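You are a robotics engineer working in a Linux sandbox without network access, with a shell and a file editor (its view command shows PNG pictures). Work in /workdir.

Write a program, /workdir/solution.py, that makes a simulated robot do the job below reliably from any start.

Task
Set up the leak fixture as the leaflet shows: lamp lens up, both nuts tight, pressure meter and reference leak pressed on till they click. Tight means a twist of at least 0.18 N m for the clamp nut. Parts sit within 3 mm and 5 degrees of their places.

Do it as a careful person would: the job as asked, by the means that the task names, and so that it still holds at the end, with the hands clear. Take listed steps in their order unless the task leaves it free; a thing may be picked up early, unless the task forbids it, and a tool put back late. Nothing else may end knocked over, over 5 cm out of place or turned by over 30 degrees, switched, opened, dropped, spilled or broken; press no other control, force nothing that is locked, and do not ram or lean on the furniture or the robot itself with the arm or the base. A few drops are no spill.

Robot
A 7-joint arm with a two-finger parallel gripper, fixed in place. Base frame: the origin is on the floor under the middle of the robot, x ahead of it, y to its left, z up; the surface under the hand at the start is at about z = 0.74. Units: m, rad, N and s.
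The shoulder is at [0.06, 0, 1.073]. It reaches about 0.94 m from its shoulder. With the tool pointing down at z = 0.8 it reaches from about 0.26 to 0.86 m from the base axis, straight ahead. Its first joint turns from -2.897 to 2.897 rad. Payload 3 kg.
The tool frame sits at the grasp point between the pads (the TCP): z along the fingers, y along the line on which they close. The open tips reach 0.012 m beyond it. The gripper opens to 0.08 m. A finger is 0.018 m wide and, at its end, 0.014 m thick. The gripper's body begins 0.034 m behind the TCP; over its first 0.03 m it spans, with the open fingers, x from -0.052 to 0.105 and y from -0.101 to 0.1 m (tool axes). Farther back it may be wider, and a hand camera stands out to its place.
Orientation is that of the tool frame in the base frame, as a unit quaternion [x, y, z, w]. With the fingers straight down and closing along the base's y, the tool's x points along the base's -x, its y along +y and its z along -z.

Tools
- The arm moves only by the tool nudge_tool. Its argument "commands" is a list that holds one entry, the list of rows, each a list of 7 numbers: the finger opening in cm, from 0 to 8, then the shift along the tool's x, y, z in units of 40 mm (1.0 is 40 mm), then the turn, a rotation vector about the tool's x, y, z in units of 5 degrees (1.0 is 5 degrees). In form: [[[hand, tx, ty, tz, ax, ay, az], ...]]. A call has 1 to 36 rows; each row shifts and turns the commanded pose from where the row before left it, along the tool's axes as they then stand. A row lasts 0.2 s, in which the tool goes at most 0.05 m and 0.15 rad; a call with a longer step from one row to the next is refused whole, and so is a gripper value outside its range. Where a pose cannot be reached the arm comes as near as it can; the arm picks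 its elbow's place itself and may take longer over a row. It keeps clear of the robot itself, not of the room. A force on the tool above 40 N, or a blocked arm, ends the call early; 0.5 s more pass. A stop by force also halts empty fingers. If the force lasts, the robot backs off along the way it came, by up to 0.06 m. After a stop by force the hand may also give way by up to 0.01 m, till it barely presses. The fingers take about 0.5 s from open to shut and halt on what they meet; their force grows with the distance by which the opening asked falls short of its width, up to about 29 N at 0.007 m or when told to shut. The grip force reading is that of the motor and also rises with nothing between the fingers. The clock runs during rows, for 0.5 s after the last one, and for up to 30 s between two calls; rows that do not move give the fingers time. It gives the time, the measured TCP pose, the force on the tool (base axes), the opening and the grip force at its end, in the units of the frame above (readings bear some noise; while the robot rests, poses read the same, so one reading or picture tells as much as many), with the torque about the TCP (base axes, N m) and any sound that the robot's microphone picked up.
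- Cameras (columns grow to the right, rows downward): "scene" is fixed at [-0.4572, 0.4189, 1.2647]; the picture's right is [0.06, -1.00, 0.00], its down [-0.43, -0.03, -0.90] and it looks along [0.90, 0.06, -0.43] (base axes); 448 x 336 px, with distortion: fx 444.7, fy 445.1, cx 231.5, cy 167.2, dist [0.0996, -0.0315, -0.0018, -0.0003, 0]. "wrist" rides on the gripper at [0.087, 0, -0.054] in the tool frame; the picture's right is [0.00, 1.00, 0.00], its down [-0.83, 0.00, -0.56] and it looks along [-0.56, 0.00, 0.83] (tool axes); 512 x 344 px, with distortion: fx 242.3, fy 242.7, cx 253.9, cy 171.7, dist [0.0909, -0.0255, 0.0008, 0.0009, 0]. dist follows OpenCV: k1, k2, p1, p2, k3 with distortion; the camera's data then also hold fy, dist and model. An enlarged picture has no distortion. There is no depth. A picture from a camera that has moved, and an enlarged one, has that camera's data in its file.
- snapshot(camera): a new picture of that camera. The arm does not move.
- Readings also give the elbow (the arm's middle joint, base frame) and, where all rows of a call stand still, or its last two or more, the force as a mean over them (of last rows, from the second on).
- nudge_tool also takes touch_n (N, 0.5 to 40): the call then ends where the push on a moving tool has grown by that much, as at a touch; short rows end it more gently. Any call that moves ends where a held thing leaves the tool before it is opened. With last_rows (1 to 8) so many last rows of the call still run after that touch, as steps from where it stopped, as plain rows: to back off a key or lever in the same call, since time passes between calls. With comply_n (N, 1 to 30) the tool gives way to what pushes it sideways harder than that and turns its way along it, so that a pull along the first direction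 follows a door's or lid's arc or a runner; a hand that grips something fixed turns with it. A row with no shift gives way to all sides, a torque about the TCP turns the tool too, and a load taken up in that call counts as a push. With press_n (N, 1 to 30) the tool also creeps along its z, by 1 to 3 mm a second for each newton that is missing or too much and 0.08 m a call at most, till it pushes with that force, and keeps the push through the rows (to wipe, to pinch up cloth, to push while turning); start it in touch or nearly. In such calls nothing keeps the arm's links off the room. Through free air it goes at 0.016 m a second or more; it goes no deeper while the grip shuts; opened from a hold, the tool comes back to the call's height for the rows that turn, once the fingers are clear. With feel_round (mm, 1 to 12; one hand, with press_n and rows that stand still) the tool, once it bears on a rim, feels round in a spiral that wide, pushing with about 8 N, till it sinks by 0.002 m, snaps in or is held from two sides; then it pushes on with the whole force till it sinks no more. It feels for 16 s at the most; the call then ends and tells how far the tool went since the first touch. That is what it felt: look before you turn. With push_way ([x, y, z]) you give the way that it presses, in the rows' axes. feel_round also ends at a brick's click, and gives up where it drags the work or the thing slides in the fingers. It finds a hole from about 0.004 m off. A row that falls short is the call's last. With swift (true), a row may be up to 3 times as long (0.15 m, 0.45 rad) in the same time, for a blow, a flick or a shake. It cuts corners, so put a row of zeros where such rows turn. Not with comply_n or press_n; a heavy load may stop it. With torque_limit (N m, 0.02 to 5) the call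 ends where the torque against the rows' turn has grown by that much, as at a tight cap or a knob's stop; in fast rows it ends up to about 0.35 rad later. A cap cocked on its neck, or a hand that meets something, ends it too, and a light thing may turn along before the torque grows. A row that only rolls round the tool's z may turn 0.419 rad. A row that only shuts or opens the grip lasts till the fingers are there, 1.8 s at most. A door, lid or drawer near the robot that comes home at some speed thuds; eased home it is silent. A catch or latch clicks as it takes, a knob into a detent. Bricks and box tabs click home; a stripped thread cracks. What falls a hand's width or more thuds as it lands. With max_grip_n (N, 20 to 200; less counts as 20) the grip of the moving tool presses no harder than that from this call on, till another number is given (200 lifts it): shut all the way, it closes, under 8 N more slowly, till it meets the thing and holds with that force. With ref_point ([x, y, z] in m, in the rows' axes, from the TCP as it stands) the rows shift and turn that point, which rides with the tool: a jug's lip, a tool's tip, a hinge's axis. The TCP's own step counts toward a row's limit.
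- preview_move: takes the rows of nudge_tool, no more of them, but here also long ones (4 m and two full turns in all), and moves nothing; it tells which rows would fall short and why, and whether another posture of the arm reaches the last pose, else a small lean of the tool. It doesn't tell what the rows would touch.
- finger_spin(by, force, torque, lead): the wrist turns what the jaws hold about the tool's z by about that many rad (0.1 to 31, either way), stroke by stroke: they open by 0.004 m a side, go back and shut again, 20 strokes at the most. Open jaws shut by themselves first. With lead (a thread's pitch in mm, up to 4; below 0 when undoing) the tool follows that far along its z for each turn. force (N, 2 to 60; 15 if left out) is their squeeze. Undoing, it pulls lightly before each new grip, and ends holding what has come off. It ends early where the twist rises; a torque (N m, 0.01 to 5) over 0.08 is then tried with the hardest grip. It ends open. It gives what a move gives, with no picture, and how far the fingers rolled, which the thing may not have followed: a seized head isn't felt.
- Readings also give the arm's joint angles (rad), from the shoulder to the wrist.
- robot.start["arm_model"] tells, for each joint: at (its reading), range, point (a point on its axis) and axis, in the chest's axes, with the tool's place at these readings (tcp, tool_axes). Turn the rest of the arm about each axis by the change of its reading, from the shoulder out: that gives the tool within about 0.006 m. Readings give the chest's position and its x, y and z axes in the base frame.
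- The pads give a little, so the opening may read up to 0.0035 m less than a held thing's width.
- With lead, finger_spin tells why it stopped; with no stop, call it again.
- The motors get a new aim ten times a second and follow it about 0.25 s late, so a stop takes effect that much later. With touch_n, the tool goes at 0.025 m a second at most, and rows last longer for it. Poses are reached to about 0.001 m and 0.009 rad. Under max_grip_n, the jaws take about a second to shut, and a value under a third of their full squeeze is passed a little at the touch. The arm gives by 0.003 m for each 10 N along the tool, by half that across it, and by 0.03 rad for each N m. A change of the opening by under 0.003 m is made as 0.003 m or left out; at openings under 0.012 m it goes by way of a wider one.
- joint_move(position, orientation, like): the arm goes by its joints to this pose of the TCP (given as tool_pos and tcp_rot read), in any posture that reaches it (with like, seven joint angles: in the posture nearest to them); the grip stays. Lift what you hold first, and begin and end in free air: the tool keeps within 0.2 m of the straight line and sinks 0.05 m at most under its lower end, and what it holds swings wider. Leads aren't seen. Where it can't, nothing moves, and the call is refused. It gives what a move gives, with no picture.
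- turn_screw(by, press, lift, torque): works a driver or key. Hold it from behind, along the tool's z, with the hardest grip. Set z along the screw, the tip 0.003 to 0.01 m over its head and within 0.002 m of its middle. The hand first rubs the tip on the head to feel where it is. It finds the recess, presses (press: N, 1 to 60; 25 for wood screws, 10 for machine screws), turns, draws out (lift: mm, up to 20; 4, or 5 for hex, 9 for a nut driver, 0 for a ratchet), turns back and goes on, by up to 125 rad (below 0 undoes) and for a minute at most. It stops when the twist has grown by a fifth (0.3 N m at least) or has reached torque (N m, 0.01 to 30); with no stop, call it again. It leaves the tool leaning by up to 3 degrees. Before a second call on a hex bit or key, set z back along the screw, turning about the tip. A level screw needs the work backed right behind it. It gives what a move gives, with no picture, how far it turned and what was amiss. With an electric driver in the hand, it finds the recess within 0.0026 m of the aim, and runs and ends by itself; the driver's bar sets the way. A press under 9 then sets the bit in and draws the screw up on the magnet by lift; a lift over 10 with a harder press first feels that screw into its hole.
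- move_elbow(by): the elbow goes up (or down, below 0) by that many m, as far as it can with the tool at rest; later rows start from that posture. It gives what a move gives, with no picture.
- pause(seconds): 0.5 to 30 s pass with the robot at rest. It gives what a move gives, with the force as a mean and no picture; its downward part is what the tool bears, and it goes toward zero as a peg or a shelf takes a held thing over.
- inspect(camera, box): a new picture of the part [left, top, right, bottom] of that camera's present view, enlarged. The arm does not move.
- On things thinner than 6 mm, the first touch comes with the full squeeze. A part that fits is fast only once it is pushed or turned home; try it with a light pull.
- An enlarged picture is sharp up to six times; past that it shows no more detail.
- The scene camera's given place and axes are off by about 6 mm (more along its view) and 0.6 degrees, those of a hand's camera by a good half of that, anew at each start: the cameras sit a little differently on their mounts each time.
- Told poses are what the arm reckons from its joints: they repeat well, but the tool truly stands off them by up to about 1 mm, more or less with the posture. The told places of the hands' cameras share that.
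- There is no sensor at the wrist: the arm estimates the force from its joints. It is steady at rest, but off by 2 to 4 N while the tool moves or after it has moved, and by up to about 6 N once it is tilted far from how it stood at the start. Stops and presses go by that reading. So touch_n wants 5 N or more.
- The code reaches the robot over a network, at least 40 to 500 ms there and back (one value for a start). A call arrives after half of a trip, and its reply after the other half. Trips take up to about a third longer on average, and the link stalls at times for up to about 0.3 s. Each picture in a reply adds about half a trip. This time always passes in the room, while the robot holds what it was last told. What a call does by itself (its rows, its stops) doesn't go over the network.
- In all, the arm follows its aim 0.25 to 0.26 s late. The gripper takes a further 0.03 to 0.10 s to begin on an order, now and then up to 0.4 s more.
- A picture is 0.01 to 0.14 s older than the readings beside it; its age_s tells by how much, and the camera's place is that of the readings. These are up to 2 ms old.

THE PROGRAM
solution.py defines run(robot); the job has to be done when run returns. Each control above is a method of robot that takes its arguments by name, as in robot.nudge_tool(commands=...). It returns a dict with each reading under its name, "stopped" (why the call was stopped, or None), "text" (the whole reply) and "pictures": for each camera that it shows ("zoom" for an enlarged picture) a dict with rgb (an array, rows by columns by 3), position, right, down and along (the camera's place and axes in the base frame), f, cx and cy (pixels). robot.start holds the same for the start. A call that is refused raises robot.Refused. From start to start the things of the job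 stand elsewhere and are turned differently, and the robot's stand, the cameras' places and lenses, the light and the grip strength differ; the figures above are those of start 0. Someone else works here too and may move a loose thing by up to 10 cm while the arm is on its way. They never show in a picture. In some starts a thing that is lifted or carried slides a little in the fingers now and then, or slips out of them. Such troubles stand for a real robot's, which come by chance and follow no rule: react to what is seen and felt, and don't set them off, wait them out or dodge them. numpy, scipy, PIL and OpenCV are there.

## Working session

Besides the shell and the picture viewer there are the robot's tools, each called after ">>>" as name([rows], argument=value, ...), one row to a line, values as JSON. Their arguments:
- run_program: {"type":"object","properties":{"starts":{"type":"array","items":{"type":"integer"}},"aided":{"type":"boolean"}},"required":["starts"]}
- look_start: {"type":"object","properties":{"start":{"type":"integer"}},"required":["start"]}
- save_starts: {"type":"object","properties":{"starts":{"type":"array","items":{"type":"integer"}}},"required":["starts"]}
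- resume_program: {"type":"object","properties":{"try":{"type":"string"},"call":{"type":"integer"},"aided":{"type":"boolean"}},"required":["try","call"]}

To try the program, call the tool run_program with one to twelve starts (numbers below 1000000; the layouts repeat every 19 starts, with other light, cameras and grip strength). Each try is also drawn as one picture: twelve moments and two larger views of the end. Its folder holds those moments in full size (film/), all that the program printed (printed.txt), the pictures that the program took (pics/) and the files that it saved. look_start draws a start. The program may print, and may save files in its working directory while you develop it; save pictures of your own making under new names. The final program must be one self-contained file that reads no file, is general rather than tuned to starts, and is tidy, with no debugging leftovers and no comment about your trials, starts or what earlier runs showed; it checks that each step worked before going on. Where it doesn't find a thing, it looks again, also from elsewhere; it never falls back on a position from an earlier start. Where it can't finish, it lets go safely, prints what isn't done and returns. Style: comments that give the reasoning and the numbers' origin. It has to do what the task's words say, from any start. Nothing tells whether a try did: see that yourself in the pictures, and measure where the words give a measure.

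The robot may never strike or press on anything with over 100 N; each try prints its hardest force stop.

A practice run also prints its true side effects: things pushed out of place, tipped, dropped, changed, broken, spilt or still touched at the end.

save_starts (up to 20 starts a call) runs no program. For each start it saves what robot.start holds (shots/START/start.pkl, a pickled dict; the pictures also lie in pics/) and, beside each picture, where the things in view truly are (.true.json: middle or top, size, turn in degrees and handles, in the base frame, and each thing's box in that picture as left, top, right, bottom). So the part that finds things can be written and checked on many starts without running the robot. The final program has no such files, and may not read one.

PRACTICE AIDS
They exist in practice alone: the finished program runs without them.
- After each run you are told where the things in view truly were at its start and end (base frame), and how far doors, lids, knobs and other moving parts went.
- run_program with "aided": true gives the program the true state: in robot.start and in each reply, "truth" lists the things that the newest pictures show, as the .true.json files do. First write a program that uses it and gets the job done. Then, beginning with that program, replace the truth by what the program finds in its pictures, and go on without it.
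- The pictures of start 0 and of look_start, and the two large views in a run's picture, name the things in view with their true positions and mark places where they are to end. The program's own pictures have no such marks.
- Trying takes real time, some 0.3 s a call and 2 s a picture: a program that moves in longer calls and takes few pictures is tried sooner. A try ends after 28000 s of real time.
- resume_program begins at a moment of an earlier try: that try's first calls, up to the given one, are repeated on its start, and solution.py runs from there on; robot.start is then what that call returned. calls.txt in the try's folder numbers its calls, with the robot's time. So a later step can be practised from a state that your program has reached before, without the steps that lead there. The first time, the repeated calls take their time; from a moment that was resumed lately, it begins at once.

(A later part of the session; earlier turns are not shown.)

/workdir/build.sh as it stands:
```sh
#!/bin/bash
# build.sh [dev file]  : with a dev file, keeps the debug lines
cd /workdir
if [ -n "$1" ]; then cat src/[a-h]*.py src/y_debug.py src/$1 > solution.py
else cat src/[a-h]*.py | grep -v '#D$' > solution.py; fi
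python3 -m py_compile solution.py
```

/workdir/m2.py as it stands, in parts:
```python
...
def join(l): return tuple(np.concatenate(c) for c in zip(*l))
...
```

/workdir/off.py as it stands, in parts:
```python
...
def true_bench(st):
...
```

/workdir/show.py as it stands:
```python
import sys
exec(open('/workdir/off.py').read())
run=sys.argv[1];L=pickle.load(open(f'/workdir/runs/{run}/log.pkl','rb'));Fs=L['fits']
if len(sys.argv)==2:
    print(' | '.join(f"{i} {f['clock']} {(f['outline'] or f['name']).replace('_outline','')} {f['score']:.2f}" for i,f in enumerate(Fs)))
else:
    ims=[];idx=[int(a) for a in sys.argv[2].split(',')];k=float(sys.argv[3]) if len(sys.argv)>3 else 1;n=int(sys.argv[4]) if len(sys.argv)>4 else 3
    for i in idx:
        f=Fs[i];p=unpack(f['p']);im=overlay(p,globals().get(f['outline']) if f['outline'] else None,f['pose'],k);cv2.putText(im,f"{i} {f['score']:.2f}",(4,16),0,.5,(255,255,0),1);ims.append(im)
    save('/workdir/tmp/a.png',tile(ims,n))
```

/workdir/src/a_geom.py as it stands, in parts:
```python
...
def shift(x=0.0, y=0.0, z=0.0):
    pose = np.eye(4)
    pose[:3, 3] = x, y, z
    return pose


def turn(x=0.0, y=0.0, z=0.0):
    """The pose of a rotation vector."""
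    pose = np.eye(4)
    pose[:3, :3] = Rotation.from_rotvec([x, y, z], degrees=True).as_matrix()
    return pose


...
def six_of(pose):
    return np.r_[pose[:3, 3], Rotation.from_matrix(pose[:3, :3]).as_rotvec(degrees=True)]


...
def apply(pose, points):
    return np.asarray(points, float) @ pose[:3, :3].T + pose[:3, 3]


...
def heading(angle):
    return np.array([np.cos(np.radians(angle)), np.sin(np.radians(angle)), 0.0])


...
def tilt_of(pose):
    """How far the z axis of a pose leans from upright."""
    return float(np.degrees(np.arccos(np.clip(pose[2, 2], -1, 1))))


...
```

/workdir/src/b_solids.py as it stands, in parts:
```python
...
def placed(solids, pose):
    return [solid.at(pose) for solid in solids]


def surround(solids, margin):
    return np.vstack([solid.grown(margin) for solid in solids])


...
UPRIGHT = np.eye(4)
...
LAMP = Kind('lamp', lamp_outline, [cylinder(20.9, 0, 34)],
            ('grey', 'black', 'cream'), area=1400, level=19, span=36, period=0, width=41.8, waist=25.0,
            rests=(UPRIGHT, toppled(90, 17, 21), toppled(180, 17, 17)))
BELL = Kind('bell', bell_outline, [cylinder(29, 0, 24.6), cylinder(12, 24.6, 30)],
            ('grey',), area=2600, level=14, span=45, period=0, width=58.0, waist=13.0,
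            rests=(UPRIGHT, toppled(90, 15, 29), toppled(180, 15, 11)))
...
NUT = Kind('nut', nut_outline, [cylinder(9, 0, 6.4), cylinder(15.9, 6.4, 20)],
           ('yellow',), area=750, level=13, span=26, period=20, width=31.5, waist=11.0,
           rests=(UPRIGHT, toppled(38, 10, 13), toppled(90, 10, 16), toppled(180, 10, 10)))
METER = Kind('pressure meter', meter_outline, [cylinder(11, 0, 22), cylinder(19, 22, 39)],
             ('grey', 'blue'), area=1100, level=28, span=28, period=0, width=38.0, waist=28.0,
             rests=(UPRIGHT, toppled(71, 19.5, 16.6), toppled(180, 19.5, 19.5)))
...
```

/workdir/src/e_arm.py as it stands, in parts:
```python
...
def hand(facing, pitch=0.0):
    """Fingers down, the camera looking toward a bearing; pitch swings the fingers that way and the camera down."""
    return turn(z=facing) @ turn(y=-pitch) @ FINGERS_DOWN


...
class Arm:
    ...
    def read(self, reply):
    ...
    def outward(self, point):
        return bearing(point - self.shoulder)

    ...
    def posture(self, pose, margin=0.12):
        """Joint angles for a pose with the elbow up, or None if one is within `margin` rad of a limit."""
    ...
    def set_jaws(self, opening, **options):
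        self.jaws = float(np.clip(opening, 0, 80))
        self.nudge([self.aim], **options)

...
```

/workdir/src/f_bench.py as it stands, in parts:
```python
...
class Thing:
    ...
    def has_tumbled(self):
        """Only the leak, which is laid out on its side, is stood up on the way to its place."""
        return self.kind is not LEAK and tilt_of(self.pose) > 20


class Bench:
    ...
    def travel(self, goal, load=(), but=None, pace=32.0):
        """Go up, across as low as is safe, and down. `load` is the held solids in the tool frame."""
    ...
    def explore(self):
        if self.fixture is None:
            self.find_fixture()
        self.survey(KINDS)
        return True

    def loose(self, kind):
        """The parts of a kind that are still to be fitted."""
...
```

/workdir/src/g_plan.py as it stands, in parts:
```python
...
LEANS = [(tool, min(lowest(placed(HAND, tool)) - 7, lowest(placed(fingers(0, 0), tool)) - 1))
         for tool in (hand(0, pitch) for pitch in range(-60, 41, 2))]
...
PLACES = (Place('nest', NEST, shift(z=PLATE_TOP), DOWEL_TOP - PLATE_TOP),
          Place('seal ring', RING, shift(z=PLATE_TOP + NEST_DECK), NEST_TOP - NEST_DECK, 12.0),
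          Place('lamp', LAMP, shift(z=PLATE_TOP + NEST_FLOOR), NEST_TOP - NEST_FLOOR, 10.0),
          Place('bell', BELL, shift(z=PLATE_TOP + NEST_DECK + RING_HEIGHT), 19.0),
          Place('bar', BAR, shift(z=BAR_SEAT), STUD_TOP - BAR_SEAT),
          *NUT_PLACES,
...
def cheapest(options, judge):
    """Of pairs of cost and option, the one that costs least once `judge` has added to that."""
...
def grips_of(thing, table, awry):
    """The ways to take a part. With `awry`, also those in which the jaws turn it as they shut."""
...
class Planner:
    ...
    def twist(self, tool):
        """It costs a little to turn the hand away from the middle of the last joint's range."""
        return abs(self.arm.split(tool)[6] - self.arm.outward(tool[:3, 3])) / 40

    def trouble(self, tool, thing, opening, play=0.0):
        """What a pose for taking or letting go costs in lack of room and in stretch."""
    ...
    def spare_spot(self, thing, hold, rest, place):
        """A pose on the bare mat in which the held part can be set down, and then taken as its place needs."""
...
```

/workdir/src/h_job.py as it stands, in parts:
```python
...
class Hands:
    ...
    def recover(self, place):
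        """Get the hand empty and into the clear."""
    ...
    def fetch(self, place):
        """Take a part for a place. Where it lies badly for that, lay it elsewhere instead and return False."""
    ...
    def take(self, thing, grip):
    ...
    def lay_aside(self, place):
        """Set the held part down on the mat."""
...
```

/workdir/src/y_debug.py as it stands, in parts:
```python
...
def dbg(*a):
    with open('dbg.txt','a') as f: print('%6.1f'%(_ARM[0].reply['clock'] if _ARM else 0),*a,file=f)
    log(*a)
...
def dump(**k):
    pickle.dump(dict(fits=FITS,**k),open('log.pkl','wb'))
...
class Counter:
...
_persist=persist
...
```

>>> resume_program(try="035_start38", call=78)

```text
start 38: the program ran to its end; ended at 303 s after 120 calls; force stops 0; side effects: none; picture: runs/039_start38/film.png
truly, at the start (base frame, m): nylon nest middle [0.302, 0.602, 0.758], turned 61.0 degrees; seal ring middle [0.233, 0.748, 0.755], turned 157.0 degrees; deck lamp middle [0.132, 0.661, 0.757], turned 36.0 degrees; test bell middle [0.455, 0.704, 0.755], turned -133.0 degrees; clamp bar middle [0.805, 0.28, 0.747], turned 77.0 degrees; pressure meter middle [0.607, 0.147, 0.759], turned 138.0 degrees; reference leak middle [0.595, 0.336, 0.751], turned 59.0 degrees; clamp nut middle [0.644, 0.577, 0.75], turned 132.0 degrees; clamp nut middle [0.697, 0.521, 0.75], turned -71.0 degrees
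truly, at the end (base frame, m): nylon nest middle [0.505, 0.505, 0.778], turned -45.0 degrees; seal ring middle [0.506, 0.505, 0.788], turned 170.0 degrees; deck lamp middle [0.506, 0.504, 0.792], turned 39.0 degrees; test bell middle [0.505, 0.505, 0.806], turned -55.0 degrees; clamp bar middle [0.506, 0.505, 0.829], turned 135.0 degrees; pressure meter middle [0.607, 0.147, 0.759], turned 138.0 degrees; reference leak middle [0.595, 0.336, 0.751], turned 59.0 degrees; clamp nut middle [0.644, 0.577, 0.75], turned 132.0 degrees; clamp nut middle [0.456, 0.555, 0.853], turned -60.0 degrees; leaflet middle [0.669, 0.776, 0.873], turned -44.0 degrees; seal rest middle [0.233, 0.748, 0.746], turned 67.0 degrees
lamp False
bell False
fit the bell: it has to be taken another way
bar False
nut on the blue side False
```

```bash
cd /workdir && cat runs/039_start38/dbg.txt | cut -c1-160; python3 show.py 039_start38 | tr '|' '\n' | head -8 | tr '\n' '|'
```

```text
 111.5 fixture [-0.37 -0.77 -0.13  0.05 -0.1   0.04] 0.68
 122.7 tamp [-0.3 -0.4  0.2] [ 0.3 -0.4  3. ]
 137.1 tamp [1.  0.  0.4] [ 0.4 -0.5  3.1]
 138.9 PLACED seal ring [-0.1 -0.7  0.5  0.   0.1 -0. ] 0.94
 141.5 PLACED lamp [-0.9 -0.4  0.3 -0.2  0.1 -0. ] 0.18
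 141.5 plan lamp True (0, 0) 0 3 r 663
 147.1 gauge lamp [ 0.2  1.2  0.4  0.   0.  -0. ] 1.0
 155.9 closed 41.1 26.4 [ 1.4 -0.3  0.5]
 164.7 fixture [ 0.13 -0.26  0.04 -0.1  -0.07  0.  ] 0.97
 177.7 in [-1.1 -0.5  2.5  0.2  0.7  0.2] [1.2 0.2 8.5]
 182.4 PLACED lamp [-1.1  0.   0.5  0.1 -0.2 -0. ] 1.0
 185.4 PLACED bell [-1.5 -0.9 -0.2  0.2 -1.4 -0. ] 0.42
 185.4 plan bell True (15, 0) 0 12 r 806
 191.5 gauge bell [-0.   0.   0.1  0.   0.  -0. ] 0.94
 191.5 TROUBLE it has to be taken another way
 195.8 plan bell True (15, 0) 0 13 r 818
 200.6 gauge bell [ 0.5  0.1 -0.1  0.   0.  -0. ] 0.99
 207.8 closed 57.3 25.6 [-0.1 -0.1  1. ]
 216.2 fixture [-0.16 -0.04 -0.23  0.05  0.   -0.01] 0.83
 222.7 in [ 0.5  0.5  1.6  0.1 -0.8 -0.1] [-1.9 -1.4 11.5]
 227.7 PLACED bell [-0.5  1.   1.2  0.1 -0.2 -0.2] 0.96
 231.9 PLACED bar [-0.  -0.9  0.8 -0.6  0.3  1.7] 0.1
 231.9 plan bar True (15, 0) 0 16 r 795
 237.0 gauge bar [ 0.5 -0.3  0.1  0.   0.  -0. ] 0.98
 244.0 closed 23.8 26.3 [ 0.4 -1.3 -1.1]
 251.9 fixture [ 0.  0.  0. -0.  0. -0.] 0.0
 260.6 hold 0.7 [ 0.1 -0.1 -0.2  0.1  0.2 -0.1]
 260.6 in [-0.4 -0.7  0.9 -0.   0.1  0.2] [-2.5 -2.8 11. ]
 266.2 PLACED bar [-0.8  0.8  0.8 -0.2 -0.1 -0. ] 0.89
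 271.3 PLACED nut [ 0.3  0.1 -1.1 -0.  -0.1  2. ] 0.0
 271.3 plan nut True (15, 0) 0 5 r 822
 276.2 gauge nut [0.3 0.6 1.1 0.  0.  0.2] 1.0
 283.1 closed 30.9 25.7 [ 0.7 -1.2  1.2]
 284.5 hold 0.94 [ 0.2  1.8  0.1  1.2 -0.6  4.8]
 289.7 hold 0.99 [ 0.3  0.1 -0.1 -1.6  0.1 -5.6]
 289.7 fixture [-0.41  0.4  -0.17  0.04  0.09 -0.06] 0.84
 297.6 in [-0.8 -0.3  0.6 -0.1 -0.4  0.2] [-1.9 -5.1  8.7]
 302.2 PLACED nut [ 0.  -0.3  0.6 -0.1 -0.   0.6] 1.0
0 111.5 fixture 0.68 | 1 138.9 ring 0.94 | 2 138.9 ring 0.94 | 3 141.5 lamp 0.18 | 4 141.5 lamp 0.18 | 5 147.1 lamp 0.00 | 6 147.1 lamp 0.00 | 7 147.1 lamp 0.00 |
```

```bash
cd /workdir && cat > src/z_drop2.py <<'EOF'


def run(robot):
    r=Counter(robot);hands=Hands(Bench(Arm(r)));bench,arm,P=hands.bench,hands.arm,hands.planner
    seed=int(abs(robot.start['pictures']['wrist']['f'])*1000);rng=np.random.default_rng(seed)
    try:
        bench.explore()
        for kind in (METER,NUT,LAMP,BELL):
            place=[p for p in PLACES if p.kind is kind][0]
            for again in range(2):
                try:
                    thing=bench.loose(kind)[0]
                    grip=cheapest([(P.twist(g.tool),g) for g in grips_of(thing,bench.table,False) if g.family[0]==25],lambda g:P.trouble(g.tool,thing,g.opening))[0]
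                    if grip is None: continue
                    hands.take(thing,grip)
                    pose=P.spare_spot(thing,hands.hold,UPRIGHT,place)
                    tool=shift(*pose[:2,3],bench.table+90)@hand(arm.outward(pose[:3,3]),rng.choice([-60,-80,-90,-95]))
                    bench.travel(tool,placed(kind.solids,hands.hold),thing);arm.set_jaws(80)
                except (Trouble,Failure) as e:
                    dbg('setup',kind.name,e)
                hands.recover(place)
                if any(t.has_tumbled() for t in bench.loose(kind)): break
            def action():
                T=[t for t in bench.loose(kind) if t.has_tumbled()]
                dbg('STATE',kind.name,[round(tilt_of(t.pose)) for t in bench.loose(kind)])
                if not T: return True
                others=[t for t in bench.things if t.kind is kind and t is not T[0]]
                real=bench.loose;bench.loose=lambda k:T
                try: hands.fetch(place)
                finally: del bench.loose
            try: _persist(hands,kind.name,place,action)
            except Failure as f: print('FAILURE',kind.name,f);dbg('FAILURE',f)
    except Failure as f: print('FAILURE',f)
    finally: dump()
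EOF
./build.sh z_drop2.py
```

```text
(no output)
```

>>> run_program(starts=[2,3,4,6])

```text
start 2: the program ran to its end; ended at 363 s after 208 calls; force stops 1, the hardest at 44 N; side effects: none; picture: runs/040_start2/film.png
truly, at the start (base frame, m): nylon nest middle [0.439, 0.74, 0.758], turned -106.0 degrees; seal ring middle [0.22, 0.755, 0.755], turned 120.0 degrees; deck lamp middle [0.575, 0.58, 0.757], turned -23.0 degrees; test bell middle [0.256, 0.633, 0.755], turned 107.0 degrees; clamp bar middle [0.755, 0.149, 0.747], turned -99.0 degrees; pressure meter middle [0.429, 0.411, 0.759], turned -124.0 degrees; reference leak middle [0.674, 0.501, 0.751], turned 40.0 degrees; clamp nut middle [0.584, 0.362, 0.75], turned 74.0 degrees; clamp nut middle [0.567, 0.293, 0.75], turned 139.0 degrees
truly, at the end (base frame, m): nylon nest middle [0.439, 0.74, 0.758], turned -106.0 degrees; seal ring middle [0.22, 0.755, 0.755], turned 120.0 degrees; test bell middle [0.218, 0.578, 0.755], turned 107.0 degrees; reference leak middle [0.674, 0.501, 0.751], turned 40.0 degrees; seal rest middle [0.22, 0.755, 0.746], turned 30.0 degrees

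start 3: the program ran to its end; ended at 253 s after 144 calls; force stops 0; side effects: none; picture: runs/040_start3/film.png
truly, at the start (base frame, m): nylon nest middle [0.435, 0.562, 0.758], turned 105.0 degrees; seal ring middle [0.341, 0.476, 0.755], turned 159.0 degrees; deck lamp middle [0.638, 0.524, 0.757], turned 95.0 degrees; test bell middle [0.342, 0.7, 0.755], turned -1.0 degrees; clamp bar middle [0.448, 0.191, 0.747], turned -113.0 degrees; pressure meter middle [0.708, 0.251, 0.759], turned -64.0 degrees; reference leak middle [0.776, 0.021, 0.751], turned 136.0 degrees; clamp nut middle [0.695, 0.471, 0.75], turned -168.0 degrees; clamp nut middle [0.779, 0.228, 0.75], turned 172.0 degrees; seal rest middle [0.341, 0.476, 0.746], turned 69.0 degrees
truly, at the end (base frame, m): nylon nest middle [0.435, 0.562, 0.758], turned 105.0 degrees; seal ring middle [0.341, 0.476, 0.755], turned 159.0 degrees; deck lamp middle [0.638, 0.524, 0.757], turned 95.0 degrees; test bell middle [0.316, 0.631, 0.755], turned -35.0 degrees; clamp bar middle [0.448, 0.191, 0.747], turned -113.0 degrees; pressure meter middle [0.72, 0.164, 0.759], turned -92.0 degrees; reference leak middle [0.776, 0.021, 0.751], turned 136.0 degrees; clamp nut middle [0.695, 0.471, 0.75], turned -168.0 degrees; clamp nut middle [0.636, 0.175, 0.75], turned 156.0 degrees; seal rest middle [0.341, 0.476, 0.746], turned 69.0 degrees; parts bin middle [0.456, 1.022, 0.79], turned -45.0 degrees

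start 4: the program ran to its end; ended at 337 s after 216 calls; force stops 0; side effects: none; picture: runs/040_start4/film.png
truly, at the start (base frame, m): nylon nest middle [0.481, 0.523, 0.758], turned -77.0 degrees; seal ring middle [0.251, 0.525, 0.755], turned 147.0 degrees; deck lamp middle [0.683, 0.497, 0.757], turned -112.0 degrees; test bell middle [0.403, 0.709, 0.755], turned 107.0 degrees; clamp bar middle [0.825, 0.28, 0.747], turned 141.0 degrees; pressure meter middle [0.775, 0.224, 0.759], turned 35.0 degrees; reference leak middle [0.529, 0.201, 0.751], turned -50.0 degrees; clamp nut middle [0.794, 0.036, 0.75], turned 90.0 degrees; clamp nut middle [0.699, 0.254, 0.75], turned -169.0 degrees
truly, at the end (base frame, m): nylon nest middle [0.481, 0.523, 0.758], turned -77.0 degrees; seal ring middle [0.251, 0.525, 0.755], turned 147.0 degrees; deck lamp middle [0.378, 0.6, 0.757], turned -172.0 degrees; test bell middle [0.334, 0.468, 0.755], turned 164.0 degrees; clamp bar middle [0.825, 0.28, 0.747], turned 141.0 degrees; pressure meter middle [0.739, 0.17, 0.759], turned 35.0 degrees; reference leak middle [0.529, 0.201, 0.751], turned -50.0 degrees; clamp nut middle [0.759, 0.062, 0.75], turned 73.0 degrees; clamp nut middle [0.699, 0.254, 0.75], turned -169.0 degrees; seal rest middle [0.251, 0.525, 0.746], turned 57.0 degrees

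start 6: the program ran to its end; ended at 288 s after 207 calls; force stops 0; side effects: none; picture: runs/040_start6/film.png
truly, at the start (base frame, m): nylon nest middle [0.303, 0.601, 0.758], turned -30.0 degrees; seal ring middle [0.228, 0.778, 0.755], turned 128.0 degrees; deck lamp middle [0.447, 0.702, 0.757], turned 107.0 degrees; test bell middle [0.571, 0.652, 0.755], turned -127.0 degrees; clamp bar middle [0.745, 0.277, 0.747], turned -71.0 degrees; pressure meter middle [0.436, 0.342, 0.759], turned 19.0 degrees; reference leak middle [0.644, 0.497, 0.751], turned -43.0 degrees; clamp nut middle [0.697, 0.517, 0.75], turned 170.0 degrees; clamp nut middle [0.606, 0.319, 0.75], turned 100.0 degrees
truly, at the end (base frame, m): nylon nest middle [0.303, 0.601, 0.758], turned -30.0 degrees; seal ring middle [0.228, 0.778, 0.755], turned 128.0 degrees; deck lamp middle [0.206, 0.662, 0.757], turned 136.0 degrees; test bell middle [0.101, 0.68, 0.755], turned -66.0 degrees; clamp bar middle [0.745, 0.277, 0.747], turned -71.0 degrees; reference leak middle [0.644, 0.497, 0.751], turned -43.0 degrees; clamp nut middle [0.697, 0.517, 0.75], turned 170.0 degrees; clamp nut middle [0.598, 0.269, 0.75], turned 98.0 degrees; seal rest middle [0.228, 0.778, 0.746], turned 38.0 degrees
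```

```bash
cd /workdir && for s in 2 3 4 6; do echo == $s; grep -v "closed\|rest" runs/040_start$s/dbg.txt | cut -c1-110 | sed 's/\[.*\]  *\([0-9.]*\)$/\1/' ; done; grep -h "stopped" runs/040_start2/log.txt | grep -v touch | cut -c1-260
```

```text
== 2
   4.3 fixture 0.86
  40.1 gauge pressure meter 0.86
  55.8 setup pressure meter the arm was stopped on its way
  55.8 aside 0
  72.1 gauge pressure meter 0.9
  74.3 gauge pressure meter 0.92
  90.3 setup pressure meter the arm was stopped on its way
  90.3 aside 0
 106.5 gauge pressure meter 0.89
 106.5 STATE pressure meter [0]
 109.6 gauge nut 1.0
 125.3 aside 0
 130.4 hold 0.55 [-0. -0.  0. -0.  0.  0.]
 141.0 gauge nut 0.0
 144.5 STATE nut [0, 180]
 144.5 plan nut False (25, 0) 0 166 r 676
 154.5 gauge nut 0.99
 163.2 aside 105
 191.0 STATE nut [0, 90]
 191.0 plan nut False (30, 180) 0 33 r 568
 197.8 gauge nut 0.8
 208.5 aside 13
 230.4 STATE nut [0, 0]
 238.4 gauge lamp 0.91
 252.0 setup lamp the arm was stopped on its way
 252.0 aside 0
 266.7 gauge lamp 0.89
 268.8 gauge lamp 0.91
 281.6 setup lamp the arm was stopped on its way
 281.6 aside 0
 295.5 gauge lamp 0.95
 295.5 STATE lamp [0]
 301.8 gauge bell 0.99
 311.1 hold 0.72 [-0.3 -0.8  0.6 -1.   0.3  0.4]
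 316.2 setup bell the arm was stopped on its way
 316.2 aside 0
 330.8 gauge bell 0.98
 333.0 gauge bell 0.96
 342.1 hold 0.75 [ 0.1 -1.1 -0.1  0.1 -0.  -0.1]
 347.5 setup bell the arm was stopped on its way
 347.5 aside 0
 352.5 hold 0.71 [-0.2  0.7  0.6 -1.1  1.   0.5]
 362.4 gauge bell 0.98
 362.4 STATE bell [0]
== 3
   3.5 fixture 0.83
  51.1 gauge pressure meter 0.84
  66.2 setup pressure meter the arm was stopped on its way
  66.2 aside 0
  81.8 gauge pressure meter 0.88
  83.7 gauge pressure meter 0.86
  98.7 setup pressure meter the arm was stopped on its way
  98.7 aside 0
 102.7 hold 0.74 [-0.6  0.   2.4  0.2 -2.2 -0.1]
 113.4 gauge pressure meter 0.88
 113.4 STATE pressure meter [0]
 116.0 gauge nut 1.0
 127.2 hold 0.97 [-1.7 -0.1 -0.2 -2.2 -0.4 -4.8]
 132.2 setup nut the arm was stopped on its way
 132.2 aside 0
 147.9 gauge nut 0.97
 150.7 gauge nut 0.93
 160.6 hold 0.95 [-0.  -0.5 -0.1  3.1 -0.7  6.5]
 165.9 setup nut the arm was stopped on its way
 165.9 aside 0
 171.0 hold 0.99 [ 0.3 -0.  -0.   3.7 -0.1  8.5]
 181.8 gauge nut 0.97
 181.8 STATE nut [0, 0]
 181.8 STATE lamp [0]
 189.4 gauge bell 0.97
 203.9 setup bell the arm was stopped on its way
 203.9 aside 0
 219.3 gauge bell 0.98
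 222.1 gauge bell 0.97
 237.0 setup bell the arm was stopped on its way
 237.0 aside 0
 251.8 gauge bell 0.95
 251.8 STATE bell [0]
== 4
   3.5 fixture 0.83
  32.6 gauge pressure meter 0.85
  45.1 setup pressure meter the arm was stopped on its way
  45.1 aside 0
  57.7 gauge pressure meter 0.9
  59.6 gauge pressure meter 0.88
  72.4 setup pressure meter the arm was stopped on its way
  72.4 aside 0
  85.5 gauge pressure meter 0.91
  85.5 STATE pressure meter [0]
  88.0 gauge nut 0.98
 100.0 setup nut the arm was stopped on its way
 100.0 aside 0
 105.0 hold 0.99 [-0.5 -0.   0.5 -2.  -0.5 -4.2]
 114.2 gauge nut 1.0
 118.5 gauge nut 0.98
 130.6 setup nut the arm was stopped on its way
 130.6 aside 0
 135.3 hold 1.0 [ 0.7  0.  -0.4  1.2  0.   2.9]
 144.4 gauge nut 1.0
 144.4 STATE nut [0, 0]
 150.3 gauge lamp 0.95
 164.2 setup lamp the arm was stopped on its way
 164.2 aside 0
 178.7 gauge lamp 0.91
 180.7 gauge lamp 0.96
 193.9 setup lamp the arm was stopped on its way
 193.9 aside 0
 206.8 gauge lamp 0.86
 206.8 STATE lamp [0]
 209.1 gauge bell 0.97
 209.1 setup bell it has to be taken another way
 215.4 gauge bell 0.97
 229.9 aside 0
 234.9 hold 0.55 [ 0. -0.  0.  0.  0.  0.]
 247.0 gauge bell 0.0
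 250.4 STATE bell [180]
 250.4 plan bell False (30, 0) 0 150 r 626
 257.9 gauge bell 0.92
 266.4 hold 0.83 [-0.7  0.4 -3.9 -0.7 -3.1  0.4]
 266.4 aside 94
 296.5 STATE bell [90]
 296.5 plan bell False (30, 180) 0 27 r 538
 303.1 gauge bell 0.87
 311.7 aside 10
 333.7 STATE bell [0]
== 6
   3.8 fixture 0.85
  37.3 gauge pressure meter 0.88
  51.7 aside 0
  58.4 hold 0.55 [-0.  0. -0. -0.  0.  0.]
  66.6 gauge pressure meter 0.0
  69.5 STATE pressure meter [180]
  69.5 plan pressure meter False (25, 0) 0 161 r 394
  78.1 gauge pressure meter 0.82
  84.9 aside 99
 104.8 STATE pressure meter [71]
 104.8 plan pressure meter False (15, 180) 0 6 r 453
 111.4 gauge pressure meter 0.88
 119.7 aside 0
 136.7 STATE pressure meter [0]
 144.5 gauge nut 1.0
 151.8 hold 0.95 [-0.8 -1.3  0.3 -1.5 -0.6 -4.7]
 156.3 setup nut the arm was stopped on its way
 156.3 aside 0
 161.0 hold 0.99 [-0.8 -0.1  0.6  2.4 -0.8  5.3]
 169.0 gauge nut 1.0
 170.6 gauge nut 1.0
 178.2 hold 0.97 [-1.3  0.9  0.   1.5 -0.9  3.5]
 182.7 setup nut the arm was stopped on its way
 182.7 aside 0
 187.5 hold 1.0 [-0.7 -0.2  0.5 -2.4 -0.5 -5. ]
 195.8 gauge nut 0.98
 195.8 STATE nut [0, 0]
 201.2 gauge lamp 0.0
 201.2 setup lamp it is not where it was
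 211.2 gauge lamp 0.94
 219.3 hold 0.78 [-1.1  0.   0.8  0.1 -0.  -0.1]
 222.6 setup lamp the arm was stopped on its way
 222.6 aside 0
 226.1 hold 0.76 [ 0.8  0.1 -0.4 -0.1  0.1  0. ]
 234.3 gauge lamp 0.88
 234.3 STATE lamp [0]
 239.8 gauge bell 0.97
 251.3 setup bell the arm was stopped on its way
 251.3 aside 0
 263.3 gauge bell 0.98
 265.3 gauge bell 0.94
 276.2 setup bell the arm was stopped on its way
 276.2 aside 0
 288.0 gauge bell 0.94
 288.0 STATE bell [0]
  49.3 #34 nudge_tool {} 23 -> 55.8 0.0367 39.5 [0.4, -1.1, 0.2] [0.26, 0.12, -0.64] q4 0.735 stopped in row 23: the force on the tool passed its limit at 44 N (the readings are from after the stop); the commanded pose is now the measured one
  55.8 setup pressure meter the arm was stopped on its way
  90.3 setup pressure meter the arm was stopped on its way
 252.0 setup lamp the arm was stopped on its way
 281.6 setup lamp the arm was stopped on its way
 316.2 setup bell the arm was stopped on its way
 347.5 setup bell the arm was stopped on its way
```

```bash
cd /workdir && cat > src/z_drop2.py <<'EOF'


def run(robot):
    global righted
    r=Counter(robot);hands=Hands(Bench(Arm(r)));bench,arm,P=hands.bench,hands.arm,hands.planner
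    seed=int(abs(robot.start['pictures']['wrist']['f'])*1000);rng=np.random.default_rng(seed)
    true_righted=righted;flip=shift(z=20)@turn(x=180)
    def wronged(kind,hold):
        held,rests=surround(placed(kind.solids,hold),0),[]
        for tool,depth in LEANS:
            points=apply(tool,held)
            if points[:,2].min()<depth or abs(tool[0,2])<.01: rests.append(shift(*-points[:,:2].mean(0),-points[:,2].min())@tool@hold)
        return max(rests,key=tilt_of)
    try:
        bench.explore()
        for kind in (METER,NUT,LAMP,BELL):
            place=[p for p in PLACES if p.kind is kind][0]
            for again in range(rng.integers(1,3)):
                try:
                    thing=max(bench.loose(kind),key=lambda t:tilt_of(t.pose))
                    grip=cheapest([(P.twist(g.tool)+180-tilt_of(wronged(kind,g.hold)),g) for g in grips_of(thing,bench.table,False)],lambda g:P.trouble(g.tool,thing,g.opening))[0]
                    if grip is None: continue
                    hands.take(thing,grip)
                    righted=wronged;hands.rest=turn(y=90);P.grip=lambda *a:(None,0)
                    hands.lay_aside(place)
                except (Trouble,Failure) as e:
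                    dbg('setup',kind.name,e);hands.recover(place)
                righted=true_righted;P.__dict__.pop('grip',None)
            def action():
                T=[t for t in bench.loose(kind) if t.has_tumbled()]
                dbg('STATE',kind.name,[round(tilt_of(t.pose)) for t in bench.loose(kind)])
                if not T: return True
                real=bench.loose;bench.loose=lambda k:T
                try: hands.fetch(place)
                finally: del bench.loose
            try: _persist(hands,kind.name,place,action)
            except Failure as f: print('FAILURE',kind.name,f);dbg('FAILURE',f)
    except Failure as f: print('FAILURE',f)
    finally: dump()
EOF
./build.sh z_drop2.py
```

```text
(no output)
```

>>> run_program(starts=[2,3,8,9])

```text
start 2: the program ran to its end; ended at 593 s after 297 calls; force stops 0; side effects: none; picture: runs/041_start2/film.png
truly, at the start (base frame, m): nylon nest middle [0.439, 0.74, 0.758], turned -106.0 degrees; seal ring middle [0.22, 0.755, 0.755], turned 120.0 degrees; deck lamp middle [0.575, 0.58, 0.757], turned -23.0 degrees; test bell middle [0.256, 0.633, 0.755], turned 107.0 degrees; clamp bar middle [0.755, 0.149, 0.747], turned -99.0 degrees; pressure meter middle [0.429, 0.411, 0.759], turned -124.0 degrees; reference leak middle [0.674, 0.501, 0.751], turned 40.0 degrees; clamp nut middle [0.584, 0.362, 0.75], turned 74.0 degrees; clamp nut middle [0.567, 0.293, 0.75], turned 139.0 degrees
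truly, at the end (base frame, m): nylon nest middle [0.439, 0.74, 0.758], turned -106.0 degrees; seal ring middle [0.22, 0.755, 0.755], turned 120.0 degrees; deck lamp middle [0.667, 0.347, 0.757], turned 41.0 degrees; test bell middle [0.22, 0.569, 0.755], turned -31.0 degrees; clamp bar middle [0.755, 0.149, 0.747], turned -99.0 degrees; pressure meter middle [0.448, 0.345, 0.759], turned -78.0 degrees; reference leak middle [0.674, 0.501, 0.751], turned 40.0 degrees; clamp nut middle [0.584, 0.362, 0.75], turned 74.0 degrees; clamp nut middle [0.623, 0.218, 0.75], turned -43.0 degrees; seal rest middle [0.22, 0.755, 0.746], turned 30.0 degrees
lamp: it has to be taken another way
bell: it is not where it was

start 3: the program ran to its end; ended at 424 s after 215 calls; force stops 0; side effects: none; picture: runs/041_start3/film.png
truly, at the start (base frame, m): nylon nest middle [0.435, 0.562, 0.758], turned 105.0 degrees; seal ring middle [0.341, 0.476, 0.755], turned 159.0 degrees; deck lamp middle [0.638, 0.524, 0.757], turned 95.0 degrees; test bell middle [0.342, 0.7, 0.755], turned -1.0 degrees; clamp bar middle [0.448, 0.191, 0.747], turned -113.0 degrees; pressure meter middle [0.708, 0.251, 0.759], turned -64.0 degrees; reference leak middle [0.776, 0.021, 0.751], turned 136.0 degrees; clamp nut middle [0.695, 0.471, 0.75], turned -168.0 degrees; clamp nut middle [0.779, 0.228, 0.75], turned 172.0 degrees; seal rest middle [0.341, 0.476, 0.746], turned 69.0 degrees
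truly, at the end (base frame, m): nylon nest middle [0.435, 0.562, 0.758], turned 105.0 degrees; seal ring middle [0.341, 0.476, 0.755], turned 159.0 degrees; deck lamp middle [0.284, 0.557, 0.757], turned 173.0 degrees; test bell middle [0.202, 0.505, 0.755], turned 68.0 degrees; clamp bar middle [0.448, 0.191, 0.747], turned -113.0 degrees; pressure meter middle [0.747, 0.175, 0.759], turned -55.0 degrees; reference leak middle [0.776, 0.021, 0.751], turned 136.0 degrees; clamp nut middle [0.566, 0.242, 0.75], turned 164.0 degrees; clamp nut middle [0.779, 0.228, 0.75], turned 172.0 degrees; seal rest middle [0.341, 0.476, 0.746], turned 69.0 degrees
bell: it is not where it was

start 8: the program ran to its end; ended at 479 s after 237 calls; force stops 0; side effects: none; picture: runs/041_start8/film.png
truly, at the start (base frame, m): nylon nest middle [0.282, 0.563, 0.758], turned 15.0 degrees; seal ring middle [0.344, 0.679, 0.755], turned 113.0 degrees; deck lamp middle [0.475, 0.64, 0.757], turned -58.0 degrees; test bell middle [0.617, 0.535, 0.755], turned 78.0 degrees; clamp bar middle [0.763, 0.35, 0.747], turned 94.0 degrees; pressure meter middle [0.553, 0.248, 0.759], turned 168.0 degrees; reference leak middle [0.829, 0.13, 0.751], turned 34.0 degrees; clamp nut middle [0.496, 0.343, 0.75], turned -162.0 degrees; clamp nut middle [0.683, 0.453, 0.75], turned -174.0 degrees; seal rest middle [0.344, 0.679, 0.746], turned 23.0 degrees
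truly, at the end (base frame, m): nylon nest middle [0.282, 0.563, 0.758], turned 15.0 degrees; seal ring middle [0.344, 0.679, 0.755], turned 113.0 degrees; deck lamp middle [0.364, 0.397, 0.757], turned -3.0 degrees; test bell middle [0.601, 0.549, 0.755], turned 75.0 degrees; clamp bar middle [0.763, 0.35, 0.747], turned 94.0 degrees; pressure meter middle [0.543, 0.203, 0.759], turned -161.0 degrees; reference leak middle [0.829, 0.13, 0.751], turned 34.0 degrees; clamp nut middle [0.489, 0.295, 0.75], turned -135.0 degrees; clamp nut middle [0.683, 0.453, 0.75], turned -174.0 degrees; leaflet middle [0.782, 0.665, 0.873], turned -48.0 degrees; seal rest middle [0.344, 0.679, 0.746], turned 23.0 degrees
lamp: it sits badly in the fingers
lamp: it has to be taken another way

start 9: the program crashed; ended at 225 s after 163 calls; force stops 0; side effects: none; picture: runs/041_start9/film.png
truly, at the start (base frame, m): nylon nest middle [0.2, 0.648, 0.758], turned -83.0 degrees; seal ring middle [0.18, 0.784, 0.755], turned 167.0 degrees; deck lamp middle [0.321, 0.746, 0.757], turned 149.0 degrees; test bell middle [0.533, 0.671, 0.755], turned -103.0 degrees; clamp bar middle [0.679, 0.237, 0.747], turned -116.0 degrees; pressure meter middle [0.518, 0.33, 0.759], turned 40.0 degrees; reference leak middle [0.618, 0.383, 0.751], turned 59.0 degrees; clamp nut middle [0.457, 0.299, 0.75], turned 175.0 degrees; clamp nut middle [0.36, 0.398, 0.75], turned -97.0 degrees
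truly, at the end (base frame, m): nylon nest middle [0.2, 0.648, 0.758], turned -83.0 degrees; seal ring middle [0.18, 0.784, 0.755], turned 167.0 degrees; deck lamp middle [0.321, 0.746, 0.757], turned 149.0 degrees; test bell middle [0.533, 0.671, 0.755], turned -103.0 degrees; clamp bar middle [0.679, 0.237, 0.747], turned -116.0 degrees; pressure meter middle [0.569, 0.28, 0.759], turned -19.0 degrees; clamp nut middle [0.457, 0.299, 0.75], turned 175.0 degrees; clamp nut middle [0.293, 0.508, 0.75], turned 42.0 degrees; seal rest middle [0.18, 0.784, 0.746], turned 77.0 degrees
nut: the arm was stopped on its way
nut: the arm was stopped on its way
nut: the arm was stopped on its way
nut: the arm was stopped on its way
nut: the arm was stopped on its way
nut: the arm was stopped on its way
nut: the arm was stopped on its way
nut: the arm was stopped on its way
nut: the arm was stopped on its way
nut: the arm was stopped on its way
nut: the arm was stopped on its way
FAILURE nut 12 tries came to nothing
Traceback (most recent call last):
  File "solution.py", line 1972, in run
    hands.take(thing,grip)
    ~~~~~~~~~~^^^^^^^^^^^^
  File "solution.py", line 1581, in take
    bench.travel(raised(grip.tool, HOVER))
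    ~~~~~~~~~~~~^^^^^^^^^^^^^^^^^^^^^^^^^^
  File "solution.py", line 1085, in travel
    raise Trouble('the arm was stopped on its way')
<run_path>.Trouble: the arm was stopped on its way

During handling of the above exception, another exception occurred:

Traceback (most recent call last):
  File "solution.py", line 1976, in run
    dbg('setup',kind.name,e);hands.recover(place)
                             ~~~~~~~~~~~~~^^^^^^^
  File "solution.py", line 1522, in recover
    return self.lay_aside(place)
           ~~~~~~~~~~~~~~^^^^^^^
  File "solution.py", line 1683, in lay_aside
    self.carry(raised(pose, FLOOR))
    ~~~~~~~~~~^^^^^^^^^^^^^^^^^^^^^
  File "solution.py", line 1663, in carry
    self.bench.travel(pose @ inv(self.hold), placed(self.thing.kind.solids, self.hold), self.thing, 24.0)
    ~~~~~~~~~~~~~~~~~^^^^^^^^^^^^^^^^^^^^^^^^^^^^^^^^^^^^^^^^^^^^^^^^^^^^^^^^^^^^^^^^^^^^^^^^^^^^^^^^^^^^
  File "solution.py", line 1085, in travel
    raise Trouble('the arm was stopped on its way')
<run_path>.Trouble: the arm was stopped on its way
```

```bash
cd /workdir && for s in 2 3 8 9; do echo == $s; grep -v "closed\|rest" runs/041_start$s/dbg.txt | cut -c1-110 | sed 's/\[.*\]  *\([0-9.]*\)$/\1/; s/pressure //' | awk '{$1=int($1)}1' | tr '\n' ';' ; echo; done; grep -B8 -A8 -m1 "TROUBLE the arm" runs/041_start9/log.txt | cut -c1-330
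```

```text
== 2
4 fixture 0.86;41 gauge meter 0.86;50 aside 79;75 STATE meter [71];75 plan meter False (-35, 0) 0 14 r 517;82 gauge meter 0.64;91 aside 2;111 STATE meter [0];116 gauge nut 1.0;125 hold 0.97 [-0.1 -0.4 1.3 -3.7 -1.4 -8.5];125 aside 73;133 hold 1.0 [-0.1 -0. 0.1 -3.2 -0.2 -7.4];160 gauge nut 0.79;170 hold 1.0 [-0.4 -1.2 0.3 3.5 0.9 1.6];170 aside 154;191 STATE nut [0, 180];191 plan nut False (25, 0) 0 167 r 542;201 gauge nut 0.97;210 aside 107;242 STATE nut [0, 90];242 plan nut False (30, 180) 0 33 r 588;248 gauge nut 0.97;257 aside 12;278 STATE nut [0, 0];286 gauge lamp 0.91;296 aside 83;322 STATE lamp [90];322 plan lamp False (15, 180) 0 30 r 701;329 gauge lamp 0.86;329 TROUBLE it has to be taken another way;332 STATE lamp [90];332 plan lamp False (30, 180) 0 19 r 702;342 gauge lamp 0.9;352 aside 3;381 STATE lamp [0];389 gauge bell 1.0;398 aside 87;407 hold 0.71 [-0.7 -0.2 0.3 0.5 -0.7 -0.2];421 STATE bell [90];421 plan bell False (30, 180) 0 26 r 598;429 gauge bell 0.54;429 TROUBLE it is not where it was;436 STATE bell [90];436 plan bell False (-50, 0) 0 32 r 598;446 gauge bell 0.6;481 hold 0.88 [-0.2 0.1 1.6 -0.1 4.5 0.1];481 aside 12;509 STATE bell [180];509 plan bell False (30, 0) 0 147 r 595;517 gauge bell 0.87;527 aside 91;551 STATE bell [90];551 plan bell False (30, 180) 0 27 r 602;558 gauge bell 0.86;567 aside 11;589 STATE bell [0];
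== 3
3 fixture 0.81;61 gauge meter 0.0;61 setup meter it is not where it was;70 STATE meter [0];78 gauge nut 1.0;88 aside 65;97 hold 0.94 [-1.4 0.1 3.5 0. -3.5 3.6];121 gauge nut 1.0;132 aside 75;143 hold 0.94 [-1.1 0.3 0.8 -3.2 -1.1 -6.8];159 STATE nut [0, 90];159 plan nut False (30, 180) 0 36 r 560;173 gauge nut 0.98;183 aside 13;211 STATE nut [0, 0];222 gauge lamp 0.95;234 aside 73;245 hold 0.72 [ 0. 0. -0.1 -0. -0. 0. ];262 STATE lamp [90];262 plan lamp False (-50, 0) 0 27 r 603;271 gauge lamp 0.82;281 hold 0.77 [ 1.4 -0.1 -1.9 -0.3 -4.6 0.2];281 aside 1;289 hold 0.77 [ 0.3 0.1 0. 0.2 0.9 -0.1];303 STATE lamp [0];312 gauge bell 0.98;322 aside 85;331 hold 0.68 [-0.3 -0.4 0.9 1. 1.4 -0.5];347 STATE bell [90];347 plan bell False (30, 180) 0 26 r 518;355 gauge bell 0.55;355 TROUBLE it is not where it was;379 STATE bell [90];379 plan bell False (-50, 0) 0 30 r 517;385 gauge bell 0.82;399 aside 9;420 STATE bell [0];
== 8
5 fixture 0.86;47 gauge meter 1.0;59 aside 79;82 STATE meter [71];82 plan meter False (15, 180) 0 6 r 525;88 gauge meter 0.92;100 aside 1;107 hold 0.9 [-1.2 -0.1 2.1 0. 3.6 0.1];125 STATE meter [0];131 gauge nut 1.0;142 hold 0.86 [-0.5 0.4 0.5 2.2 -0.9 4.6];142 aside 74;181 gauge nut 0.42;181 setup nut it is not where it was;197 STATE nut [0, 90];197 plan nut False (-50, 0) 0 42 r 516;208 gauge nut 0.71;218 hold 0.85 [ 1.1 0.7 -0.9 -2.4 -1.6 -3.3];218 aside 9;242 STATE nut [0, 0];252 gauge lamp 0.95;262 aside 83;274 hold 0.77 [ 0.4 0.1 -0.3 -0.4 3.6 0.2];292 STATE lamp [90];292 plan lamp False (-35, 0) 0 44 r 537;300 gauge lamp 0.85;312 hold 0.67 [ 0.8 0.6 -0.7 0.9 -3.5 -1.3];312 aside 13;319 hold 0.67 [-0.8 0.4 0.7 0.5 0.8 -0.6];334 STATE lamp [180];334 plan lamp False (25, 0) 0 160 r 518;342 gauge lamp 0.83;353 hold 0.55 [ 0. 0. 0. -0. 0. -0.];353 TROUBLE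 it sits badly in the fingers;353 aside 101;361 hold 0.55 [ 0. 0. 0. -0. 0. -0.];381 STATE lamp [90];381 plan lamp False (30, 180) 0 18 r 482;396 gauge lamp 0.87;396 TROUBLE it has to be taken another way;400 STATE lamp [90];400 plan lamp False (30, 180) 0 14 r 480;410 gauge lamp 0.96;421 aside 2;449 STATE lamp [0];458 gauge bell 0.98;469 aside 74;472 setup bell it slipped out of the fingers;477 STATE bell [0];
== 9
2 fixture 0.84;28 gauge meter 1.0;35 aside 79;52 STATE meter [71];52 plan meter False (15, 180) 0 6 r 569;56 gauge meter 0.91;64 aside 0;72 hold 1.0 [-1. 0. 2. 0.1 3.6 0.1];84 STATE meter [0];89 gauge nut 1.0;96 hold 0.79 [-0.2 -0.4 0.5 -3. -0.3 -7.5];96 aside 74;102 hold 1.0 [-1.1 -0.1 0.8 1.2 -0.9 2.7];124 gauge nut 0.97;130 aside 168;148 STATE nut [0, 180];148 plan nut False (25, 0) 0 163 r 459;154 gauge nut 0.99;160 aside 104;190 STATE nut [0, 90];190 plan nut False (30, 180) 0 34 r 488;195 gauge nut 0.82;202 hold 0.94 [-2.7 -0.3 2. 4.8 -3.8 -2.8];202 aside 16;206 TROUBLE the arm was stopped on its way;206 aside 16;208 TROUBLE the arm was stopped on its way;208 aside 16;209 TROUBLE the arm was stopped on its way;209 aside 16;211 TROUBLE the arm was stopped on its way;211 aside 16;213 TROUBLE the arm was stopped on its way;213 aside 16;214 TROUBLE the arm was stopped on its way;214 aside 16;216 TROUBLE the arm was stopped on its way;216 aside 16;217 TROUBLE the arm was stopped on its way;217 aside 16;219 TROUBLE the arm was stopped on its way;219 aside 16;220 TROUBLE the arm was stopped on its way;220 aside 16;221 TROUBLE the arm was stopped on its way;221 FAILURE 12 tries came to nothing;223 setup lamp the arm was stopped on its way;223 aside 16;
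 201.2 #149 nudge_tool {} 3 -> 202.3 0.0307 31.6 [-1.9, 3.3, -1.8] [-0.2, -0.14, -0.18] q4 2.429 
 202.3 hold [-9.18  0.02 13.73] [-0.3  -0.34  1.23 -8.45 -0.7   4.85] 0.76 30.7
 202.3 hold [-11.73   0.21  14.1 ] [-2.67 -0.28  1.99  4.77 -3.81 -2.76] 0.94 30.7
 202.3 hold 0.94 [-2.7 -0.3  2.   4.8 -3.8 -2.8]
 202.3 aside 16
 202.3 travel [74 75 75 75 75 74 73 72]
 202.3 #151 nudge_tool {} 26 -> 206.9 0.0307 31.4 [1.1, 1.0, 0.0] [0.04, 0.14, -0.01] q4 2.162 
 206.9 stop [  7.7  -1.7   0.3  -2.2 -34.2 -18.2] [1.1 1.  0. ]
 206.9 TROUBLE the arm was stopped on its way
 206.9 aside 16
 206.9 travel [76 75 73 72]
 206.9 #152 nudge_tool {} 11 -> 208.4 0.0307 31.0 [0.5, 1.0, 0.7] [0.1, 0.07, 0.01] q4 2.159 
 208.4 stop [  8.9  -3.7   0.6  -3.  -33.5 -17.3] [0.5 1.  0.7]
 208.4 TROUBLE the arm was stopped on its way
 208.4 aside 16
 208.4 travel [77 75 74 72]
 208.4 #153 nudge_tool {} 11 -> 209.9 0.0307 31.3 [1.1, 1.6, 0.1] [-0.04, 0.15, -0.03] q4 2.155 
```

```bash
cd /workdir && tail -n 12 runs/041_start9/calls.txt | cut -c1-300; ls runs/041_start9; python3 - <<'EOF'
exec(open('/workdir/off.py').read())
b=true_bench(9);a=b.arm
print(a.limits.round(2).tolist())
for r in (420,460,500,560,620,700):
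    out=[]
    for rel in range(-120,211,30):
        s=''
        for p in (-35,-45,-50,-56):
            q=a.posture(shift(*(a.shoulder*[1,1,0]+r*heading(60)+[0,0,765]))@hand(60+rel,p))
            s+='.' if q is None else 'X' if abs(q[4])>1.7 else '+' if abs(q[4])>1.3 else 'o'
        out.append(s)
    print(r,' '.join(out))
for rel in (0,10,20,40):
  for p in (-35,-45,-50,-56): print(rel,p,np.round(a.posture(shift(*(a.shoulder*[1,1,0]+560*heading(60)+[0,0,765]))@hand(60+rel,p),-1),2))
EOF
```

```text
152 208.4 s nudge_tool
153 209.9 s nudge_tool
154 211.6 s nudge_tool
155 213.1 s nudge_tool
156 214.6 s nudge_tool
157 216.1 s nudge_tool
158 217.5 s nudge_tool
159 219.0 s nudge_tool
160 220.3 s nudge_tool
161 221.5 s nudge_tool
162 223.2 s nudge_tool
163 224.5 s nudge_tool
calls.txt
dbg.txt
film
film.png
log.pkl
log.txt
pics
printed.txt
solution.py
[[-2.86, 2.86], [-1.73, 1.73], [-2.86, 2.86], [0.1, 3.04], [-2.86, 2.86], [-0.58, 3.12], [-3.65, 2.08]]
420 ++++ oooo oooo oooo oooo oooo oooo oooo ++++ XXXX .... ....
460 ++++ oooo oooo oooo oooo oooo oooo oooo ++++ XXXX .... ....
500 ++++ oooo oooo oooo oooo oooo oooo oooo ++++ XXXX .... ....
560 ++++ oooo oooo oooo oooo oooo oooo oooo ++++ XXXX .... ....
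620 o+++ oooo oooo ooo. oo.. ooo. oooo oooo o+++ XXXX o... ....
700 ooo+ oooo oo.. .... .... .... oo.. oooo ooo+ oXXX o... ....
0 -35 [ 1.05  0.85  0.    1.57  0.    1.33 -0.  ]
0 -45 [ 1.05  0.98  0.    1.35  0.    1.59 -0.  ]
0 -50 [ 1.05  1.07  0.    1.21  0.    1.73 -0.  ]
0 -56 [ 1.05  1.19  0.    1.02  0.    1.91 -0.  ]
10 -35 [ 1.08  0.84 -0.    1.58 -0.08  1.32 -0.1 ]
10 -45 [ 1.09  0.98 -0.01  1.36 -0.09  1.58 -0.1 ]
10 -50 [ 1.09  1.06 -0.01  1.23 -0.1   1.72 -0.11]
10 -56 [ 1.1   1.17 -0.01  1.04 -0.11  1.89 -0.11]
20 -35 [ 1.11  0.83 -0.01  1.61 -0.17  1.29 -0.2 ]
20 -45 [ 1.13  0.96 -0.01  1.4  -0.19  1.55 -0.2 ]
20 -50 [ 1.14  1.04 -0.01  1.28 -0.2   1.68 -0.2 ]
20 -56 [ 1.14  1.14 -0.01  1.11 -0.21  1.84 -0.22]
40 -35 [ 1.17  0.79 -0.02  1.7  -0.34  1.2  -0.39]
40 -45 [ 1.2   0.9  -0.02  1.53 -0.38  1.42 -0.37]
40 -50 [ 1.21  0.96 -0.03  1.44 -0.39  1.54 -0.38]
40 -56 [ 1.23  1.04 -0.03  1.32 -0.42  1.67 -0.38]
```

```bash
cd /workdir && cat > src/z_t.py <<'EOF'


def run(robot):
    arm=Arm.__new__(Arm);arm.clicked=False;arm.read(robot.start)
    print(arm.joints,six_of(arm.pose).round(1),robot.start['text'][-400:])
    pickle.dump((arm.joints,arm.pose),open('/tmp/jj.pkl','wb'));pickle.dump((arm.joints,arm.pose),open('jj.pkl','wb'))
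EOF
./build.sh z_t.py
```

```text
(no output)
```

>>> resume_program(try="041_start9", call=151)

```text
start 9: the program ran to its end; ended at 207 s after 0 calls; force stops 0; side effects: wj star2 is still touched; picture: runs/042_start9/film.png
truly, at the start (base frame, m): nylon nest middle [0.2, 0.648, 0.758], turned -83.0 degrees; seal ring middle [0.18, 0.784, 0.755], turned 167.0 degrees; deck lamp middle [0.321, 0.746, 0.757], turned 149.0 degrees; test bell middle [0.533, 0.671, 0.755], turned -103.0 degrees; clamp bar middle [0.679, 0.237, 0.747], turned -116.0 degrees; pressure meter middle [0.518, 0.33, 0.759], turned 40.0 degrees; reference leak middle [0.618, 0.383, 0.751], turned 59.0 degrees; clamp nut middle [0.457, 0.299, 0.75], turned 175.0 degrees; clamp nut middle [0.36, 0.398, 0.75], turned -97.0 degrees
truly, at the end (base frame, m): nylon nest middle [0.2, 0.648, 0.758], turned -83.0 degrees; seal ring middle [0.18, 0.784, 0.755], turned 167.0 degrees; deck lamp middle [0.321, 0.746, 0.757], turned 149.0 degrees; test bell middle [0.533, 0.671, 0.755], turned -103.0 degrees; clamp bar middle [0.679, 0.237, 0.747], turned -116.0 degrees; pressure meter middle [0.569, 0.28, 0.759], turned -19.0 degrees; clamp nut middle [0.457, 0.299, 0.75], turned 175.0 degrees; clamp nut middle [0.262, 0.435, 0.807], turned -55.0 degrees; seal rest middle [0.18, 0.784, 0.746], turned 77.0 degrees
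[ 2.859 -1.723 -1.628  2.162 -1.452  1.679  0.583] [ 263.9  434.2  817.6  100.4 -129.4   -2. ] 0.6
joint angles: [2.859, -1.723, -1.628, 2.162, -1.452, 1.679, 0.583]
elbow: [0.382, -0.008, 1.021]
out of reach, approached as far as the arm can: row 16 (row 16: joint 1, 2 at its end (1 is at the shoulder); short by 0.002 m and 0.07 rad)
joints allow a turn about the tool's z of: [1.396, -4.189]
chest position: [0.0, -0.0, 1.0729]
chest axes: [[1.0, 0.0, 0.0], [0.0, 1.0, 0.0], [0.0, 0.0, 1.0]]
```

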